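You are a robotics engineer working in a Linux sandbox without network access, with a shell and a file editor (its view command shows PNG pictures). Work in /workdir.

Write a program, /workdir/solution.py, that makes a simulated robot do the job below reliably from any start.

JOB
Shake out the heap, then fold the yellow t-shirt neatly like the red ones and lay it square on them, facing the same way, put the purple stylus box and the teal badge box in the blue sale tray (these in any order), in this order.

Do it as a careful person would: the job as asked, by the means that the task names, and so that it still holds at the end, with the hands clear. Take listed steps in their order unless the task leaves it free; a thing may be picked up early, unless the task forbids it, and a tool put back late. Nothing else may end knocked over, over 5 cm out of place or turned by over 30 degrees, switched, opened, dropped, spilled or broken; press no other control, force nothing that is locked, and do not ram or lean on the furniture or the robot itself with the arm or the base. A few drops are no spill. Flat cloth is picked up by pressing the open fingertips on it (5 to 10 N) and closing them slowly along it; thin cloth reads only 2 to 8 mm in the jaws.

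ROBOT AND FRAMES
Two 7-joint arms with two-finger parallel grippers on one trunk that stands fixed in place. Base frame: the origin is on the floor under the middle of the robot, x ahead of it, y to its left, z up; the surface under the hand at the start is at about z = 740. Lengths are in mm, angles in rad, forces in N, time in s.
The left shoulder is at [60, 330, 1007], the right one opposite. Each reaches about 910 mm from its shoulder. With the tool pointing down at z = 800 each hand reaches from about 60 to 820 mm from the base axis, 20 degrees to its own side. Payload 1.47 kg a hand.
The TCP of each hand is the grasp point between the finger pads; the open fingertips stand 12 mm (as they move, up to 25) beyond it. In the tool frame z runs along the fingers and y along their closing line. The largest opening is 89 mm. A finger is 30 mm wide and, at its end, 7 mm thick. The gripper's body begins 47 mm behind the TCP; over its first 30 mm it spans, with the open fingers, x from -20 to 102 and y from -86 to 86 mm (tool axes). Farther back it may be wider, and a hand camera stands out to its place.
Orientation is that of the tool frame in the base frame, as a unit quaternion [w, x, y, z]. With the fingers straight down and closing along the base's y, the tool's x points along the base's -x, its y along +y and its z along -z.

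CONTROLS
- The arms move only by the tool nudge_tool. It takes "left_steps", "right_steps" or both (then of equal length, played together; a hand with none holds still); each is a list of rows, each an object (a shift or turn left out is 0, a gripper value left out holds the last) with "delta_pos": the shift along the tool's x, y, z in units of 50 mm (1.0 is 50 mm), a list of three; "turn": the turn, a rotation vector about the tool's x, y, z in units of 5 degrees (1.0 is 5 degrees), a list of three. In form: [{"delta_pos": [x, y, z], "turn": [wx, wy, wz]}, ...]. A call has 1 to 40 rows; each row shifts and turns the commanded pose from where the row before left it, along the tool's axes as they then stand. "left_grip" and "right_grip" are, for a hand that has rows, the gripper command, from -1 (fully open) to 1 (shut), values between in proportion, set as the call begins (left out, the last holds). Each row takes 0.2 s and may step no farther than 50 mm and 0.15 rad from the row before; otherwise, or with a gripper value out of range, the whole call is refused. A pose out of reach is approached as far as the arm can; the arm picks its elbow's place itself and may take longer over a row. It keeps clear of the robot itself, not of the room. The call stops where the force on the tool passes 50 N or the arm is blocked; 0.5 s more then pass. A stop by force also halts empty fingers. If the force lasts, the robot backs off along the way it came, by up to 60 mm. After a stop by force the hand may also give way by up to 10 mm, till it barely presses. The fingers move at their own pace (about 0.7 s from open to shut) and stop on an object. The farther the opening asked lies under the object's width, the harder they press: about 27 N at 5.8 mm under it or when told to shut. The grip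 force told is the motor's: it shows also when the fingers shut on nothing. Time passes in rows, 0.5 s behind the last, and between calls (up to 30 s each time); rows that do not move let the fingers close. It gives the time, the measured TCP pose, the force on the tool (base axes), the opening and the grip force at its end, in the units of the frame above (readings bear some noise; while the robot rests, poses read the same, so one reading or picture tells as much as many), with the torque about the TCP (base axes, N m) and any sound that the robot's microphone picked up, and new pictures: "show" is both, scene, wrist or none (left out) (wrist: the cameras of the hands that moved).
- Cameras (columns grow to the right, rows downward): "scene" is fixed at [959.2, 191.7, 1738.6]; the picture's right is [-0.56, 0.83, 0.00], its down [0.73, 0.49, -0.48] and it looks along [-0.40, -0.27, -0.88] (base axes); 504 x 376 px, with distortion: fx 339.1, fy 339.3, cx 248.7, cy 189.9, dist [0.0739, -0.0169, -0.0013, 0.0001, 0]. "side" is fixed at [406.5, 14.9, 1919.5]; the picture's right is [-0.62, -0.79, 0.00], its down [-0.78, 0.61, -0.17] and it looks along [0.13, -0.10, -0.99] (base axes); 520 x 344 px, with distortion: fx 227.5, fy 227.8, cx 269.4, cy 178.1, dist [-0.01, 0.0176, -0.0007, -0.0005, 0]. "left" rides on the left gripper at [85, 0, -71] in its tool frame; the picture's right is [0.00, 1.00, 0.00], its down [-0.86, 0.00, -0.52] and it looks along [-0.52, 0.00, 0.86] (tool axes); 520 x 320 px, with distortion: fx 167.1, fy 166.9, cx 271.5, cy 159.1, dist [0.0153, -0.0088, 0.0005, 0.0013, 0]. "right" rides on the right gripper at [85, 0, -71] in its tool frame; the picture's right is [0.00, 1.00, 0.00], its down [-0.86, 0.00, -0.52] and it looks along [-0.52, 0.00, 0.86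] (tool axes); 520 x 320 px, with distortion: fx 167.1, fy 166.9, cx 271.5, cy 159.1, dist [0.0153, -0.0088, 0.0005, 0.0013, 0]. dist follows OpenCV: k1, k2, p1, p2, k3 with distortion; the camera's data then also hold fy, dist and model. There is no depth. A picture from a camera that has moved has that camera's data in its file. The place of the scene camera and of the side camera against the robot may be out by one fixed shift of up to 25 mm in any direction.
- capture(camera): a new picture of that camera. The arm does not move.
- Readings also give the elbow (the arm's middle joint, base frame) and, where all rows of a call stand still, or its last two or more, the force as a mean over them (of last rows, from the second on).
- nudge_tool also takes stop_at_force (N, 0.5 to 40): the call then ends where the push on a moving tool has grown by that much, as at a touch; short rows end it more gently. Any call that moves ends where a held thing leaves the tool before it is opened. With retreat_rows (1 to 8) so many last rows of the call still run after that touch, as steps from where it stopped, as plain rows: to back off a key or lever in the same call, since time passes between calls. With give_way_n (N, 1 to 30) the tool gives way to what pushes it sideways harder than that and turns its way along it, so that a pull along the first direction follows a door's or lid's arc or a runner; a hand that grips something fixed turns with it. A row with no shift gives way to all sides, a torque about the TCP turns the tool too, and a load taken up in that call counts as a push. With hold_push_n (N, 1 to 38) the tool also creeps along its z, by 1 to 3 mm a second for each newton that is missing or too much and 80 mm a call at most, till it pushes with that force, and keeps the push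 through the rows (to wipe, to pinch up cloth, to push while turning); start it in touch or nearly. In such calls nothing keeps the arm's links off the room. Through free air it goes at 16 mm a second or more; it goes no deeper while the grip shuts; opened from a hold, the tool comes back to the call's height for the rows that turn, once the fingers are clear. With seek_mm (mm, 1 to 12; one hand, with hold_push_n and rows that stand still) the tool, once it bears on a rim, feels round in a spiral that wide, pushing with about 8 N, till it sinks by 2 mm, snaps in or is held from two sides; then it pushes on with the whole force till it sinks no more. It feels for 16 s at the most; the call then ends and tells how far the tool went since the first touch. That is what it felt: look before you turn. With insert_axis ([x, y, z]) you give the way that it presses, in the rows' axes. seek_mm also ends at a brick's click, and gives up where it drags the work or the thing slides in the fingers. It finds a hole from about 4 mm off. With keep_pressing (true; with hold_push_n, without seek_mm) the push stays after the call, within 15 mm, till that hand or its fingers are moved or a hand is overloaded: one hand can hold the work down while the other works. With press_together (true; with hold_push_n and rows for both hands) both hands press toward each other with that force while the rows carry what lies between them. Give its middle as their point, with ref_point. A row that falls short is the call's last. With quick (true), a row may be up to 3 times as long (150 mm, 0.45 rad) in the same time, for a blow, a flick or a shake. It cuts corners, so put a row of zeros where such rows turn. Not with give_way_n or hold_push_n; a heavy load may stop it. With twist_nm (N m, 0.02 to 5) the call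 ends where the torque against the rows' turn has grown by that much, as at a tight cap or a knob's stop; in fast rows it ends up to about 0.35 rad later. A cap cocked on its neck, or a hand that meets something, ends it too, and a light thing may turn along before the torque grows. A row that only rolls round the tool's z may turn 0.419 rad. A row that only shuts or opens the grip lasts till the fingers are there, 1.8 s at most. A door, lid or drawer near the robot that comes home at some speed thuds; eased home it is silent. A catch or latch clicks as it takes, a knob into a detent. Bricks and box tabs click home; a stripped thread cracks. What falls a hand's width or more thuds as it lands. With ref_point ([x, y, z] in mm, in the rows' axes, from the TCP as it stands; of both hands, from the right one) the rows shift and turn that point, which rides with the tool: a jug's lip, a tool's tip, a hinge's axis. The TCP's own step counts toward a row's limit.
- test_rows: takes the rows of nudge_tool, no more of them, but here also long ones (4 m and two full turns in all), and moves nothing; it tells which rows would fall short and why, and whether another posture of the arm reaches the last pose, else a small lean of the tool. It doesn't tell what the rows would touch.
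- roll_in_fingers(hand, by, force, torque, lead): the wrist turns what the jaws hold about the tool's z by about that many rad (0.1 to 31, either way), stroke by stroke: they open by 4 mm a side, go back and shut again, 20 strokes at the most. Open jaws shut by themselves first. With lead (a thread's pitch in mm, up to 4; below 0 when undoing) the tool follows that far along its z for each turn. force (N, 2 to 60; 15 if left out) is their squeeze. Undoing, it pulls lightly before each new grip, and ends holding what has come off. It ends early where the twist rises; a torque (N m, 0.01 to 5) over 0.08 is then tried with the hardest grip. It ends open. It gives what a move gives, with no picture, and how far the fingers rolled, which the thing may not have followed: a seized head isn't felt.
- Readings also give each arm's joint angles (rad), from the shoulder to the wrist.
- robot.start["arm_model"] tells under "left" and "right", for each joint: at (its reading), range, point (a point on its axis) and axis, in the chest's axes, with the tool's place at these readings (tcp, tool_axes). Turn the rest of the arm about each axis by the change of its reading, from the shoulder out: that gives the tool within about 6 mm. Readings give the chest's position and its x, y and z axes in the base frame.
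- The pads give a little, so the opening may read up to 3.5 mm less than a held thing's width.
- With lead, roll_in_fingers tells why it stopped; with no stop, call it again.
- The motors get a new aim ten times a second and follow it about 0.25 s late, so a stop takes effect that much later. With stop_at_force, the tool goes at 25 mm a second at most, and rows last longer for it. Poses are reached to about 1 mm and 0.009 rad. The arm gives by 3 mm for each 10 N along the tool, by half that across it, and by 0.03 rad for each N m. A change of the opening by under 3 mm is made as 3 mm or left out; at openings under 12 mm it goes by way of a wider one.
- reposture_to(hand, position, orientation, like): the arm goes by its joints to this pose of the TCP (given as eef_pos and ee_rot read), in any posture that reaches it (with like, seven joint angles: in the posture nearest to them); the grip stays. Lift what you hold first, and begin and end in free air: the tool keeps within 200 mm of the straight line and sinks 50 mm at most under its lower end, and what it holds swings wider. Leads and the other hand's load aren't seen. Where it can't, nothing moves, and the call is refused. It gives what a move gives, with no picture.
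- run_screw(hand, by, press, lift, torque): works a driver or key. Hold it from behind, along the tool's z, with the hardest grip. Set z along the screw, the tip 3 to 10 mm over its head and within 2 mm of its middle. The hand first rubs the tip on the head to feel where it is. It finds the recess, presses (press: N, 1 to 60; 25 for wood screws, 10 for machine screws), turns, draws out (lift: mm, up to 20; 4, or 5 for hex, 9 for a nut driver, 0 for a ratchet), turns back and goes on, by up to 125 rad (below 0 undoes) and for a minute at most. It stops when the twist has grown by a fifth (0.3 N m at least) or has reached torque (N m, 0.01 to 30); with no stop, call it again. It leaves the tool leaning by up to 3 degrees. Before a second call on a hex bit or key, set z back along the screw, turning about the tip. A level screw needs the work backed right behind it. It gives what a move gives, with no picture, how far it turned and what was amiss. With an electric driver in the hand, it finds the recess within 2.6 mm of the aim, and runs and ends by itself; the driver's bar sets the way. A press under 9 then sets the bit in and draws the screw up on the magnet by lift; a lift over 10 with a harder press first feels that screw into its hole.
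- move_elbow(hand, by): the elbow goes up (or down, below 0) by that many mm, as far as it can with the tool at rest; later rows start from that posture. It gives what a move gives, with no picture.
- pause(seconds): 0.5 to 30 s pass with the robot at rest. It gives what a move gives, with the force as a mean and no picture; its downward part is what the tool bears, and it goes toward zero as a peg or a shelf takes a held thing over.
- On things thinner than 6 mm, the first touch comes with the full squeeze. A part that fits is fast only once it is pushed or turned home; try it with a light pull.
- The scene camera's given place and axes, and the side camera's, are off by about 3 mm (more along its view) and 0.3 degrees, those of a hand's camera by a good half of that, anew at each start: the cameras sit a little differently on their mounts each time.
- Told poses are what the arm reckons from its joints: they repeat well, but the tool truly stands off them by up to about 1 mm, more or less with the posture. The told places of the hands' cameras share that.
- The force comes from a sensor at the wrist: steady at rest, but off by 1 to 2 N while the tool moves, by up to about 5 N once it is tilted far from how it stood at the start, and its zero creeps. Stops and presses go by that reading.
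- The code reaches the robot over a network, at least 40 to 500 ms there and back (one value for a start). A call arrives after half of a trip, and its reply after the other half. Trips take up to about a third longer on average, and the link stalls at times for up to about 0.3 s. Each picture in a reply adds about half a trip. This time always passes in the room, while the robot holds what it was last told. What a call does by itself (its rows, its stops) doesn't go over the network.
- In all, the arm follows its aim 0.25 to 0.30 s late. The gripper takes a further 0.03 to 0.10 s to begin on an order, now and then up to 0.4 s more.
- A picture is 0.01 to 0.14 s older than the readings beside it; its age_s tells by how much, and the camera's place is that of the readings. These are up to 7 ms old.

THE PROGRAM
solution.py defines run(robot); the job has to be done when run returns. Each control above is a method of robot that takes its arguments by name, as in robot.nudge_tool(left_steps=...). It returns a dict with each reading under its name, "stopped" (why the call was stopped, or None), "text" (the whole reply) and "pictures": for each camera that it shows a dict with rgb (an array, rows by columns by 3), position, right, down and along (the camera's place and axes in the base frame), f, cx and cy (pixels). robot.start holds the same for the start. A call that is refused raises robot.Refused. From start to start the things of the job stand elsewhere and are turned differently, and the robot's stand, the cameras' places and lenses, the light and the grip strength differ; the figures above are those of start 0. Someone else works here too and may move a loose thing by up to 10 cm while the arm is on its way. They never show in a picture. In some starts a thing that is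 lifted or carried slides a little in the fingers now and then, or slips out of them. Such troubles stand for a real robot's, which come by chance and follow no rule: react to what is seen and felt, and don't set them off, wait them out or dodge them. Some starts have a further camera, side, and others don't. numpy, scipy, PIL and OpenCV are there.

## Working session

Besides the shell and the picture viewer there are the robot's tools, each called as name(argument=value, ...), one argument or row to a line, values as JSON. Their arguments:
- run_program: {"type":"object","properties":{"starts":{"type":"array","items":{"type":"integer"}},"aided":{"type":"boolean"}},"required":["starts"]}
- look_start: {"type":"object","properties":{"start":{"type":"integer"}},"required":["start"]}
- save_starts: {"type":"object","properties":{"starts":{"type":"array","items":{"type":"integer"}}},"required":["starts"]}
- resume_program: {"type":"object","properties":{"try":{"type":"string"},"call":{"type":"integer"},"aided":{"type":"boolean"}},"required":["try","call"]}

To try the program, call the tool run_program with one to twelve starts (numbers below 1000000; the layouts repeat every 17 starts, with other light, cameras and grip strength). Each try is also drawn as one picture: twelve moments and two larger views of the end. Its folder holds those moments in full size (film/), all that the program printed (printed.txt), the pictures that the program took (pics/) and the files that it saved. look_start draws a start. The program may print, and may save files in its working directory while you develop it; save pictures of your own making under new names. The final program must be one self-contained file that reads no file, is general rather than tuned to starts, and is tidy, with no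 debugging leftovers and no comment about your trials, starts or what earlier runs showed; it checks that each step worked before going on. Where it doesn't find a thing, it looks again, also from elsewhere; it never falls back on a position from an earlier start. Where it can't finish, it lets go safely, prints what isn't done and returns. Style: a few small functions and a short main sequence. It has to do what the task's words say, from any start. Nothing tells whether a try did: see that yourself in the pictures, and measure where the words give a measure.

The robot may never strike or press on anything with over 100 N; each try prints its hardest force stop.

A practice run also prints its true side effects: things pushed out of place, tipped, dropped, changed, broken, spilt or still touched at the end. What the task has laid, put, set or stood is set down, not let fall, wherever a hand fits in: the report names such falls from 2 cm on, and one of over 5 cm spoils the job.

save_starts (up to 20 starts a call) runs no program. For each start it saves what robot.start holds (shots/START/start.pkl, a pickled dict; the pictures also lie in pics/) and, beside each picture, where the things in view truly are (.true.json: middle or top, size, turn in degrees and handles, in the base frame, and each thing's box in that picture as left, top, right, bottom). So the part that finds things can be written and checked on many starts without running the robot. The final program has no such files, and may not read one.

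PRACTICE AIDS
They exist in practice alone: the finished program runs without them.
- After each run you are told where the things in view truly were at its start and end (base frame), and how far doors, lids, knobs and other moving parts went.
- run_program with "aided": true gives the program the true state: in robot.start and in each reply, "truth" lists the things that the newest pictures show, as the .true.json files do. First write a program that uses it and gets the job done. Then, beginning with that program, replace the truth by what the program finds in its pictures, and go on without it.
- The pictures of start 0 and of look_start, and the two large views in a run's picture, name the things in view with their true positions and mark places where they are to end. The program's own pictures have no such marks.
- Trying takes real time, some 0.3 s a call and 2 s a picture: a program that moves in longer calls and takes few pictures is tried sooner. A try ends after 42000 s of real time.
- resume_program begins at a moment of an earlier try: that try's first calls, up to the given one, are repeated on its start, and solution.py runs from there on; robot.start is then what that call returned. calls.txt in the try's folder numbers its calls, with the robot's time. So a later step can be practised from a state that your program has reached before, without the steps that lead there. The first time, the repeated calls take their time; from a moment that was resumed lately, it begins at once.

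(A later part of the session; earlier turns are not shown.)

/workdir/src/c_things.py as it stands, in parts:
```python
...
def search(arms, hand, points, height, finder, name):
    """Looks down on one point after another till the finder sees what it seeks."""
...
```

View /workdir/view/a.png

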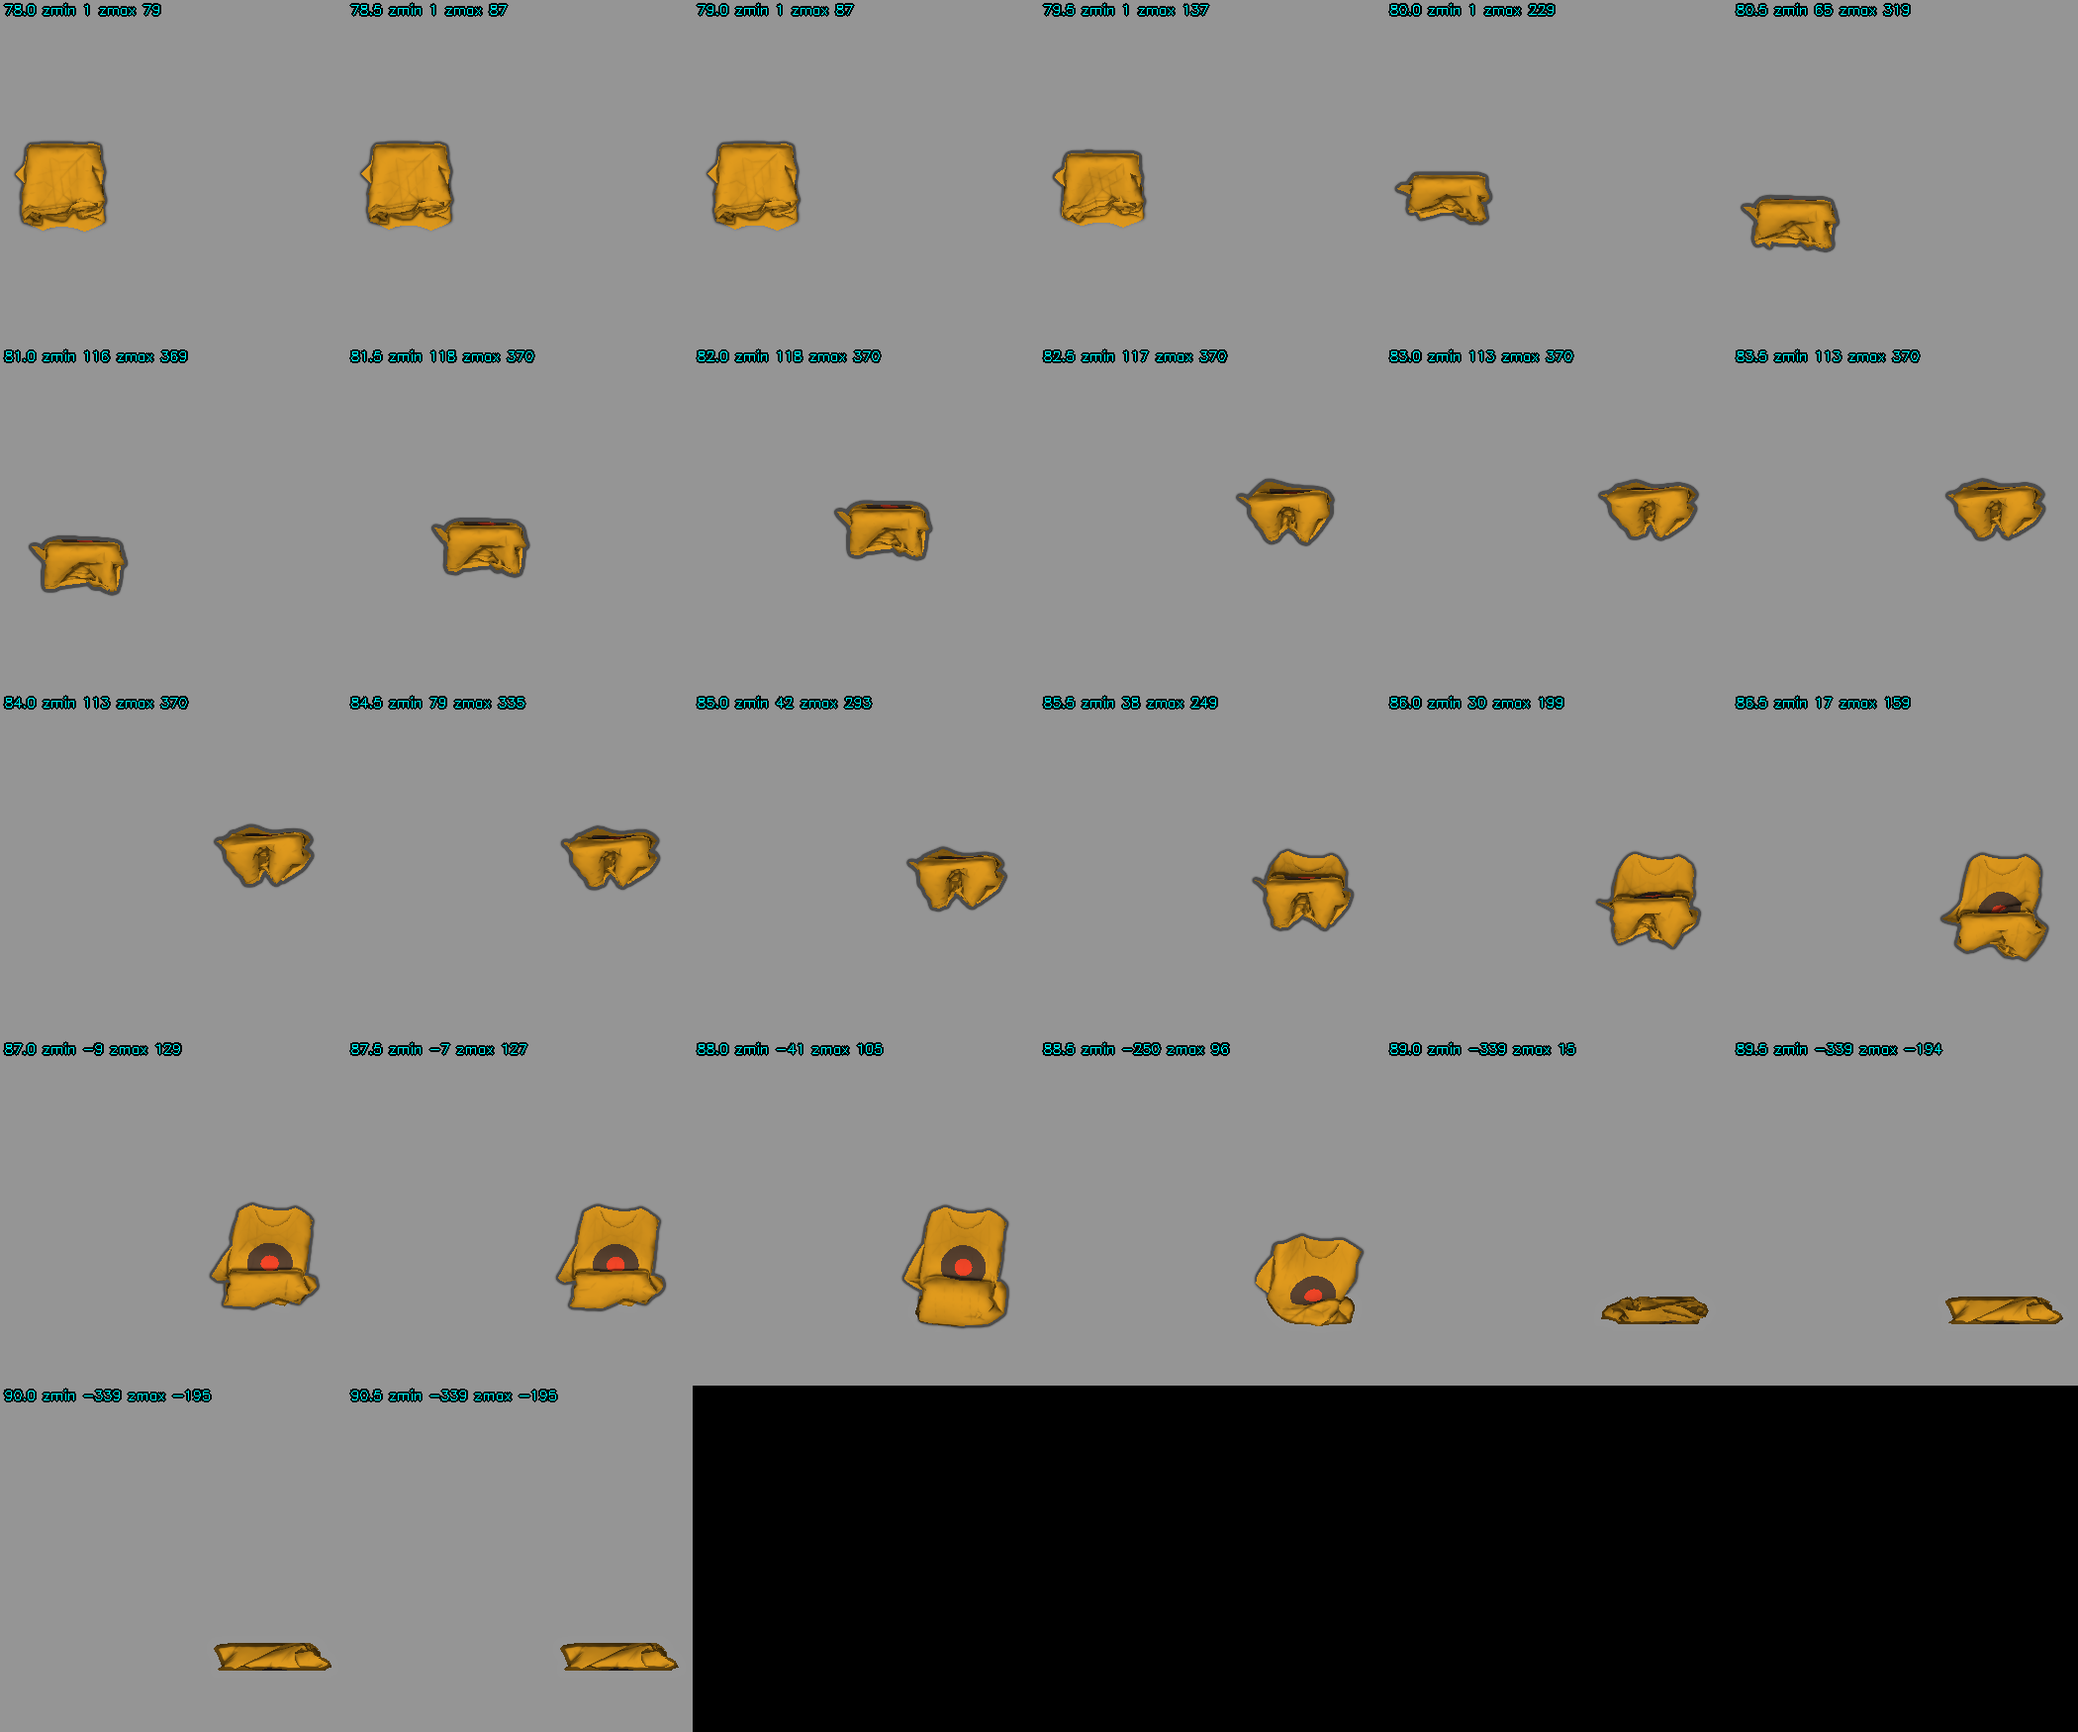

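run_program(
  starts=[4,10],
  aided=true,
)

```text
start 4: the program ran to its end; ended at 272 s after 101 calls; force stops 0; side effects: none; picture: runs/010_start4/film.png
truly, at the start (base frame, mm): yellow t-shirt middle [675.0, -559.0, 775.0], its own corners (two of the hem, then the upper outer ends) [[595.0, -566.0, 742.0], [667.0, -537.0, 741.0], [706.0, -654.0, 741.0], [605.0, -495.0, 743.0]], the middle of its top edge [775.0, -597.0, 742.0], 17% lying open; purple stylus box middle [518.0, 279.0, 761.0], turned -88.0 degrees; sale tray top [638.0, 277.0, 753.0], turned -91.0 degrees; teal badge box middle [379.0, 303.0, 760.0], turned 151.0 degrees; sale board middle [558.0, 278.0, 744.0], turned -91.0 degrees; blue sale tray middle [638.0, 277.0, 763.0], turned -91.0 degrees; folded red t-shirt middle [341.0, -504.0, 771.0], turned -88.0 degrees
truly, at the end (base frame, mm): yellow t-shirt middle [328.0, -48.0, 753.0], its own corners (two of the hem, then the upper outer ends) [[460.0, -59.0, 772.0], [272.0, -327.0, 747.0], [524.0, -74.0, 747.0], [232.0, 115.0, 747.0]], the middle of its top edge [300.0, -51.0, 742.0], 35% lying open; purple stylus box middle [640.0, 244.0, 765.0], turned 179.0 degrees; sale tray top [638.0, 276.0, 753.0], turned -91.0 degrees; teal badge box middle [643.0, 310.0, 767.0], turned 179.0 degrees; sale board middle [558.0, 278.0, 744.0], turned -91.0 degrees; blue sale tray middle [638.0, 276.0, 763.0], turned -91.0 degrees; folded red t-shirt middle [341.0, -504.0, 771.0], turned -88.0 degrees; folded red t-shirt middle [350.0, -511.0, 750.0], turned -91.0 degrees; green shorts middle [614.0, 514.0, 773.0], its own corners (two of the hem, then the upper outer ends) [[604.0, 468.0, 741.0], [734.0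, 477.0, 741.0], [733.0, 582.0, 746.0], [584.0, 607.0, 742.0]], the middle of its top edge [690.0, 534.0, 741.0], 18% lying open
truly, parts that move: dehumidifier power switch slides from 0 (shut) to 14 (open) mm: 0 at the start, 0 to 0 on the way, 0 at the end
Not done: shaking out, folding and stacking the yellow t-shirt (the shirt could not be spread out flat)

start 10: the program ran to its end; ended at 256 s after 93 calls; force stops 0; side effects: none; picture: runs/010_start10/film.png
truly, at the start (base frame, mm): yellow t-shirt middle [725.0, -372.0, 775.0], its own corners (two of the hem, then the upper outer ends) [[649.0, -399.0, 742.0], [712.0, -353.0, 741.0], [779.0, -457.0, 741.0], [641.0, -328.0, 743.0]], the middle of its top edge [831.0, -384.0, 742.0], 17% lying open; purple stylus box middle [565.0, 405.0, 761.0], turned -87.0 degrees; sale tray top [685.0, 405.0, 753.0], turned -90.0 degrees; teal badge box middle [307.0, 344.0, 754.0], turned 70.0 degrees; folded red t-shirt middle [402.0, -364.0, 771.0], turned -90.0 degrees; folded red t-shirt middle [411.0, -373.0, 750.0], turned -93.0 degrees; sale board middle [605.0, 405.0, 744.0], turned -90.0 degrees; blue sale tray middle [685.0, 405.0, 763.0], turned -90.0 degrees
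truly, at the end (base frame, mm): yellow t-shirt middle [394.0, -374.0, 796.0], its own corners (two of the hem, then the upper outer ends) [[474.0, -328.0, 785.0], [441.0, -414.0, 783.0], [440.0, -406.0, 805.0], [471.0, -302.0, 792.0]], the middle of its top edge [530.0, -400.0, 761.0], 29% lying open; purple stylus box middle [686.0, 374.0, 765.0], turned -1.0 degrees; sale tray top [685.0, 405.0, 753.0], turned -90.0 degrees; teal badge box middle [681.0, 440.0, 767.0], turned 0.0 degrees; sale board middle [605.0, 405.0, 744.0], turned -90.0 degrees; blue sale tray middle [685.0, 405.0, 763.0], turned -90.0 degrees; folded red t-shirt middle [402.0, -364.0, 771.0], turned -90.0 degrees; folded red t-shirt middle [411.0, -373.0, 750.0], turned -93.0 degrees; green shorts middle [664.0, 664.0, 773.0], its own corners (two of the hem, then the upper outer ends) [[654.0, 618.0, 741.0], [784.0, 627.0, 741.0], [783.0, 732.0, 746.0], [634.0, 757.0, 742.0]], the middle of its top edge [740.0, 684.0, 741.0], 18% lying open
truly, parts that move: furnace filter door turns from 0 (shut) to 95 (open) degrees: -0 at the start, -0 to -0 on the way, -0 at the end
```

```bash
cd /workdir; cat > dev/lg.sh <<'E'
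#!/bin/bash
python3 - "$@" <<'P'
import sys,re,os
for d in sys.argv[1:]:
    print('==',d); last=None
    for l in open(d+'/log.txt'):
        l=l.rstrip()
        if l.startswith('      {'):
            t=eval(l); k=(str(t.get('own_corners')).replace(' ',''),str(t.get('neck')).replace(' ',''),t.get('lies_open'),t.get('top_z'))
            if k!=last and not os.environ.get('Q'): print('       ',*k)
            last=k
        elif re.search('find_block|find_tray|locate_box|_box|photograph<search',l) and not os.environ.get('B'): pass
        elif os.environ.get('S') and re.match(r'\d+ \S+ (release|photograph|pinch<\w+ r[4-9])|>> pinch',l) and 'STOP' not in l: pass
        else: print(re.sub(r'^(\d+) \d\d:\d\d',r'\1',re.sub(r' real=\d+','',l))[:int(os.environ.get('W',200))])
P
E
S=1 dev/lg.sh runs/010_start10; ls runs/010_start10/pics | grep png | tr '\n' ' '
```

```text
== runs/010_start10
1 unwind r0 t=3.9 L[450,330,1050] F[0,0,0] w88.7 R[438,-150,1053] F[0,0,0] w88.7
        [[649,-399,742],[712,-353,741],[779,-457,741],[641,-328,743]] [831,-384,742] 0.17 867
2 unwind r0 t=7.6 L[450,330,1050] F[0,0,0] w88.7 R[450,-330,1050] F[0,0,0] w88.7
<< find_pile block [ 399. -370.] -0.6 217x198
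7 find_shirt<shake_out r4 t=18.2 L[401,496,1096] F[0,0,0] w88.7
<< find_shirt sight [ 724. -373.] area 30 hidden 0 ink 88
>> trail
9 trail<shake_out r1 t=22.6 L[400,497,1096] F[0,0,0] w88.7
        [[649,-399,742],[713,-353,741],[779,-457,741],[644,-329,741]] [831,-384,742] 0.18 866
11 pinch<trail r2 t=26.5 R[616,-350,778] F[0,0,0] w5.1
        [[647,-401,742],[711,-355,742],[779,-457,741],[640,-337,741]] [831,-382,742] 0.17 865
12 carry<trail r31 t=33.4 R[499,246,779] F[0,0,1] w4.8
        [[499,10,742],[614,-80,741],[616,-163,742],[474,216,748]] [620,37,757] 0.33 781
        [[499,10,742],[614,-80,741],[616,-163,742],[473,213,750]] [620,36,758] 0.33 780
<< trail ([498,248])
<< find_shirt sight [567.  46.] area 57 hidden 0 ink 0
>> spread   ([626,-168] [496,258])
        [[499,10,742],[614,-80,741],[617,-162,741],[475,213,748]] [620,36,758] 0.33 780
16 pinch<spread r2 t=47.0 L[506,248,778] F[0,0,0] w7.6 R[623,-155,778] F[0,0,0] w4.4
        [[499,10,742],[614,-81,742],[624,-161,751],[480,223,746]] [620,35,757] 0.32 785
17 carry<spread r8 t=49.5 L[581,237,1265] F[0,0,0] w7.6 R[582,-185,1264] F[1,0,0] w4.4
        [[582,229,982],[580,-91,972],[588,-188,1238],[587,236,1206]] [599,53,1098] 0.14 1269
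18 spread<shake_out r20 t=51.8 L[581,265,1265] F[0,-2,0] w7.6 R[581,-213,1263] F[0,2,0] w4.4 STOP stopped in row 8 (left hand): the force on the tool changed by as much as was asked; the commanded pos
        [[566,248,982],[578,-59,955],[588,-217,1237],[580,262,1205]] [599,45,1124] 0.12 1268
19 carry<spread r22 t=57.7 L[324,252,773] F[1,0,3] w7.6 R[323,-196,774] F[0,0,0] w4.0
        [[567,265,742],[621,-54,742],[322,-201,747],[350,260,744]] [456,43,746] 0.57 776
        [[567,265,742],[621,-54,742],[331,-201,748],[357,259,742]] [457,43,746] 0.62 774
<< spread (([323,250] [323,-194]) 477)
<< find_shirt sight [446.  73.] area 112 hidden 0 ink 1306
<< find_hem shirt [595. 108.] 189.3 score 0.31 flat False print True cuffs [202. 256.] [264. 318.]
<< fit_shirt shirt [602. 111.] 188.6 score 0.39 flat False print True cuffs [197. 266.] [270. 322.]
>> turn_hem   {left:[565,252,740,99,0] right:[613,-38,740,99,0]} 0
        [[570,264,742],[622,-56,744],[331,-201,748],[359,259,743]] [457,43,746] 0.62 774
23 pinch<turn_hem r2 t=72.0 L[566,254,777] F[0,0,0] w3.2 R[613,-40,778] F[0,0,0] w3.2
        [[565,264,752],[617,-57,756],[346,-201,747],[376,258,742]] [479,45,746] 0.6 774
24 carry<turn_hem r22 t=77.2 L[659,51,771] F[0,-1,5] w3.2 R[363,48,769] F[0,0,2] w2.9
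        [[668,50,746],[344,48,748],[297,-147,744],[719,-177,741]] [509,-94,742] 0.48 792
        [[665,67,755],[354,55,756],[296,-147,743],[719,-177,741]] [508,-94,742] 0.51 793
<< find_shirt sight [512. -59.] area 91 hidden 0 ink 230
<< find_hem shirt [514.  68.] -87.9 score 0.17 flat False print False cuffs [226. 214.] [209. 242.]
<< fit_shirt shirt [501.  75.] -87.8 score 0.30 flat False print False cuffs [214. 220.] [221. 249.]
>> lay_from_hem   {left:[371,55,740,2,0] right:[658,70,742,2,8]}
        [[663,69,749],[357,58,754],[296,-147,744],[719,-177,741]] [508,-94,742] 0.51 793
28 pinch<lay_from_hem r2 t=88.0 L[372,56,776] F[0,0,0] w3.2 R[654,67,780] F[0,0,0] w3.6
        [[667,67,772],[355,56,767],[297,-147,744],[719,-177,741]] [509,-94,742] 0.51 792
29 carry<lay_from_hem r37 t=96.2 L[722,178,770] F[0,-1,2] w3.2 R[720,-128,770] F[0,1,1] w3.2
        [[719,-145,762],[722,196,761],[372,287,759],[399,-159,741]] [279,43,742] 0.89 772
        [[737,-136,752],[743,188,752],[372,289,758],[399,-159,741]] [279,43,742] 0.93 772
<< find_shirt sight [508.  40.] area 169 hidden 0 ink 2029
<< find_hem shirt [739.  27.] 179.0 score 0.59 flat True print True cuffs [262. 364.] [206. 375.]
<< fit_shirt shirt [739.  35.] 180.5 score 0.65 flat True print True cuffs [264. 363.] [204. 363.]
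>> turn_hem   {left:[736,173,740,-91,0] right:[731,-114,742,-91,-8]} 180
        [[736,-134,754],[741,190,755],[372,289,758],[399,-159,741]] [279,43,742] 0.93 772
33 pinch<turn_hem r2 t=106.3 L[737,174,777] F[0,0,0] w3.2 R[730,-120,779] F[0,0,0] w3.2
        [[730,-133,765],[740,195,766],[397,305,748],[415,-157,741]] [295,47,742] 0.91 773
34 carry<turn_hem r21 t=111.3 L[368,-49,768] F[0,1,2] w3.2 R[654,-51,772] F[0,1,4] w3.2
        [[668,-51,759],[346,-46,757],[284,118,744],[653,178,765]] [498,158,742] 0.5 791
        [[664,-71,750],[345,-56,756],[283,118,744],[654,178,765]] [498,158,742] 0.5 792
<< find_shirt sight [504.  61.] area 89 hidden 0 ink 0
<< find_hem shirt [505. -67.] 88.2 score 0.31 flat False print False cuffs [192. 233.] [194. 227.]
<< fit_shirt shirt [502. -66.] 88.9 score 0.32 flat False print False cuffs [198. 231.] [189. 229.]
>> lay_from_hem   {left:[647,-65,741,-2,4] right:[363,-54,740,-2,0]}
        [[666,-71,752],[347,-55,757],[283,118,744],[654,178,765]] [498,158,742] 0.5 792
38 pinch<lay_from_hem r2 t=121.2 L[647,-64,776] F[0,0,0] w3.6 R[362,-56,778] F[0,0,0] w3.6
        [[657,-65,768],[344,-56,767],[283,118,744],[653,178,765]] [498,158,742] 0.52 785
39 carry<lay_from_hem r37 t=129.5 L[721,177,769] F[0,0,2] w3.6 R[719,-127,769] F[0,1,1] w3.6
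        [[721,189,759],[720,-143,758],[372,-160,741],[370,283,745]] [275,20,742] 0.93 768
        [[740,198,748],[736,-138,756],[372,-160,741],[370,283,745]] [274,20,742] 0.94 761
<< find_shirt sight [504.  26.] area 172 hidden 0 ink 0
<< find_hem shirt [738.  29.] 180.7 score 0.60 flat True print False cuffs [259. 359.] [224. 379.]
<< fit_shirt shirt [738.  24.] 180.9 score 0.68 flat True print False cuffs [266. 358.] [218. 380.]
<< fit_shirt shirt [738.  24.] 180.9 score 0.68 flat True print False cuffs [266. 358.] [218. 380.]
<< shake_out shirt [738.  24.] 180.9 score 0.68 flat True print False cuffs [266. 358.] [218. 380.]
>> draw_out_sleeves  shirt [738.  24.] 180.9 score 0.68 flat True print False cuffs [266. 358.] [218. 380.] (left right)
        [[740,198,748],[736,-138,756],[372,-159,741],[372,283,741]] [274,20,742] 0.94 761
43 pinch<draw_out_sleeves r2 t=140.1 L[382,276,777] F[0,0,0] w3.6 R[384,-193,779] F[0,0,0] w6.1
        [[743,193,747],[728,-145,756],[381,-158,752],[381,283,756]] [276,18,744] 0.93 774
44 carry<draw_out_sleeves r3 t=141.6 L[390,276,769] F[0,-1,0] w3.6 R[397,-226,772] F[0,1,1] w6.1
        [[732,186,748],[731,-149,756],[394,-190,744],[389,282,748]] [310,0,742] 0.88 777
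        [[732,186,748],[732,-149,756],[382,-189,741],[379,270,745]] [295,-3,742] 0.91 770
<< fit_shirt shirt [739.  11.] 181.6 score 0.61 flat False print False cuffs [269. 347.] [231. 351.]
>> fold_side  shirt [739.  11.] 181.6 score 0.61 flat False print False cuffs [269. 347.] [231. 351.] right 104
        [[732,186,748],[736,-147,751],[382,-189,741],[379,270,745]] [294,-3,742] 0.91 770
48 pinch<fold_over r2 t=150.7 L[395,-213,778] F[0,0,0] w6.5 R[716,-157,778] F[0,0,0] w2.5
        [[736,170,747],[740,-160,759],[376,-187,752],[373,258,745]] [286,-15,742] 0.91 775
49 carry<fold_over r7 t=153.0 L[390,-58,782] F[0,0,0] w6.5 R[710,-44,774] F[0,0,0] w2.5
        [[736,170,747],[735,-46,757],[371,-33,756],[373,258,745]] [284,-13,742] 0.71 778
50 fold_over<fold_side r5 t=155.0 L[388,-16,872] F[0,0,0] w36.5 R[707,-2,863] F[1,0,0] w35.5
        [[742,164,747],[735,-33,755],[367,-23,756],[373,259,744]] [281,-11,742] 0.72 778
<< fit_shirt shirt [740.  -8.] 180.3 score 0.50 flat False print False cuffs [270. 358.] [ 91. 278.]
>> fold_side  shirt [740.  -8.] 180.3 score 0.50 flat False print False cuffs [270. 358.] [ 91. 278.] left 114
        [[743,163,748],[735,-33,755],[367,-23,756],[375,259,745]] [281,-11,742] 0.72 778
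53 pinch<fold_over r2 t=162.2 L[717,159,777] F[0,0,0] w3.2 R[379,210,780] F[0,0,0] w3.2
        [[741,163,756],[742,-12,755],[373,-20,756],[381,243,745]] [284,-6,742] 0.71 778
54 carry<fold_over r7 t=164.4 L[716,66,775] F[0,1,2] w3.2 R[379,62,783] F[0,0,0] w3.2
        [[742,69,755],[743,-14,755],[373,-20,756],[380,96,752]] [283,-8,742] 0.53 778
55 fold_over<fold_side r5 t=166.2 L[714,25,864] F[0,0,0] w35.9 R[380,21,873] F[0,0,0] w36.5
        [[739,39,755],[743,-13,755],[373,-20,756],[368,89,753]] [283,-8,742] 0.53 778
squared folding its sides block [515.  11.] -1.0 459x201 out 12
>> fold_in_half  block [515.  11.] -1.0 459x201
        [[739,39,755],[743,-14,755],[373,-20,756],[368,89,753]] [283,-8,742] 0.52 778
58 pinch<fold_over r2 t=173.6 L[738,78,780] F[0,0,0] w4.0 R[740,-66,781] F[0,0,0] w3.2
        [[741,41,775],[756,-23,771],[394,-19,756],[390,90,754]] [304,-7,742] 0.51 779
59 carry<fold_over r14 t=177.1 L[340,85,785] F[0,0,1] w4.0 R[341,-58,787] F[0,0,1] w3.2
        [[337,51,782],[335,-20,772],[377,-15,753],[370,90,748]] [290,-10,742] 0.27 785
60 fold_over<fold_in_half r5 t=179.0 L[298,86,875] F[0,0,0] w35.9 R[300,-57,877] F[0,0,0] w35.9
        [[304,57,747],[321,-11,748],[378,-15,754],[369,91,749]] [290,-11,742] 0.27 781
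squared folding it in half block [409.  19.] 2.2 232x204 out 12
<< find_pile block [ 398. -369.] 0.0 216x194
>> stack  block [409.  19.] 2.2 232x204 block [ 398. -369.] 0.0 216x194
        [[306,57,748],[322,-11,749],[379,-15,755],[369,91,750]] [291,-11,742] 0.28 780
64 pinch<stack r2 t=188.8 L[512,99,783] F[0,-1,1] w5.5 R[517,-53,781] F[0,0,1] w8.0
        [[329,58,751],[343,-13,750],[400,-17,755],[390,91,750]] [311,-12,742] 0.26 780
65 carry<stack r17 t=192.9 L[524,-288,1067] F[0,0,0] w5.1 R[526,-443,1070] F[0,0,0] w8.0
        [[498,-335,849],[503,-413,864],[522,-411,905],[519,-304,871]] [527,-397,801] 0.09 1070
66 carry<stack r14 t=196.4 L[304,-294,823] F[0,0,2] w5.1 R[302,-444,824] F[1,0,3] w8.4
        [[473,-327,786],[440,-414,784],[436,-406,805],[470,-302,793]] [531,-401,767] 0.27 824
        [[474,-328,785],[441,-414,783],[440,-406,805],[471,-302,792]] [530,-400,761] 0.29 823
>> check_stack   block [ 398. -369.] 0.0 216x194
68 check_stack<put_shirt_away r10 t=201.8 L[400,499,1096] F[0,0,0] w56.0
squared laying it on the pile block [ 398. -377.] -1.5 239x206 out 13
000_left.png 000_right.png 000_scene.png 000_side.png 004_right.png 005_left.png 006_left.png 008_left.png 008_right.png 011_right.png 019_left.png 019_right.png 029_left.png 029_right.png 037_left.png 037_right.png 045_left.png 045_right.png 052_left.png 052_right.png 059_left.png 059_right.png 065_left.png 065_right.png 072_left.png 072_right.png 078_left.png 078_right.png 084_left.png 084_right.png 085_right.png 094_right.png 095_left.png 096_left.png 098_left.png 099_left.png 107_left.png 108_left.png 109_left.png 111_left.png 112_left.png 113_left.png 121_left.png 122_left.png 
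```

View /workdir/runs/010_start10/film.png

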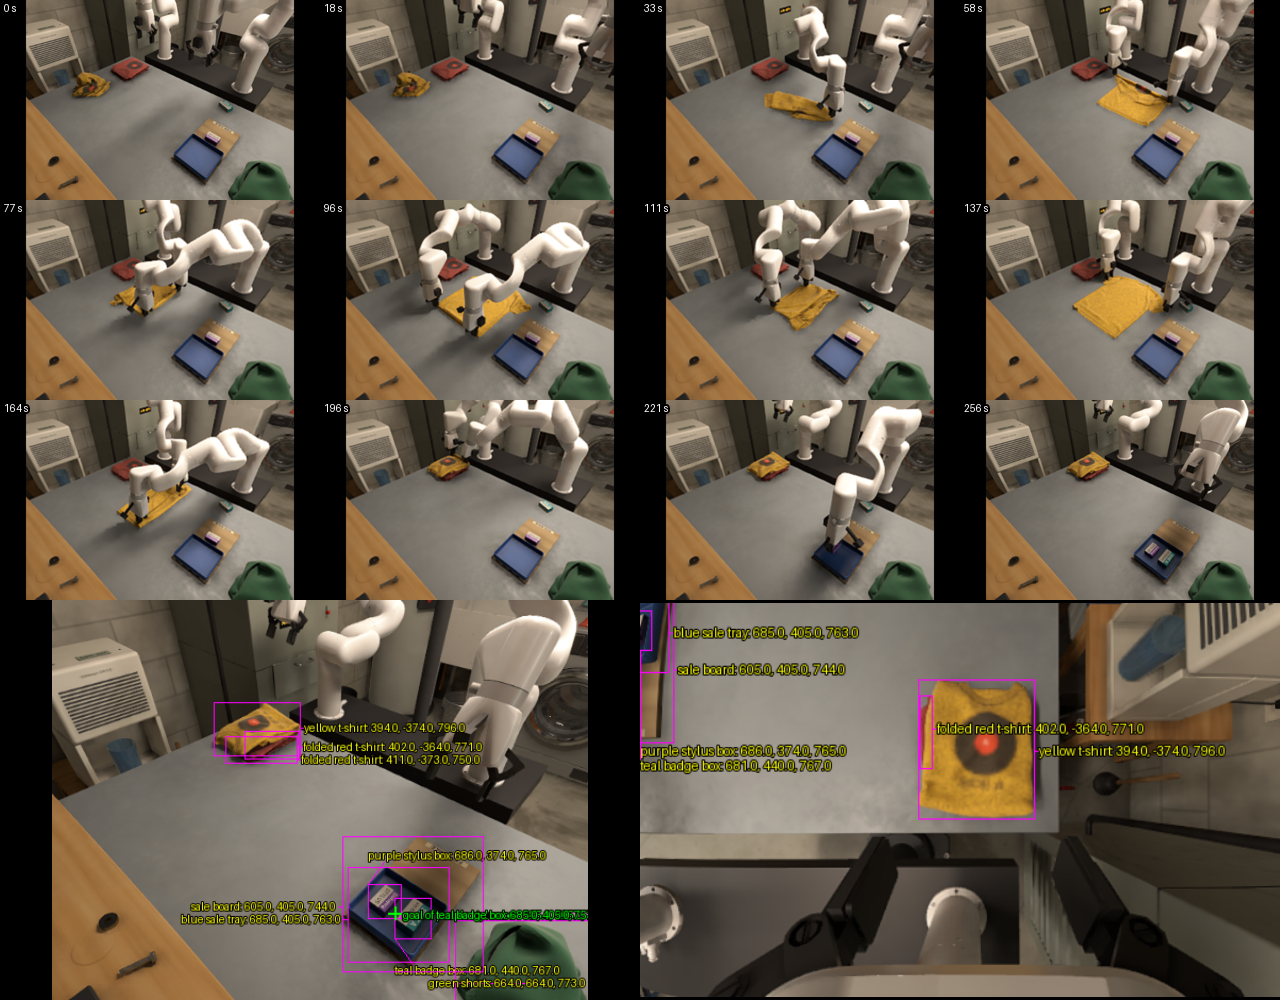

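```bash
cd /workdir; python3 dev/plan.py 4 520,20 700 1.5 $(for n in 019 029 037 045 052 059 065 072 078 084; do echo runs/010_start10/pics/${n}_left.png; done)
```

```text
(no output)
```

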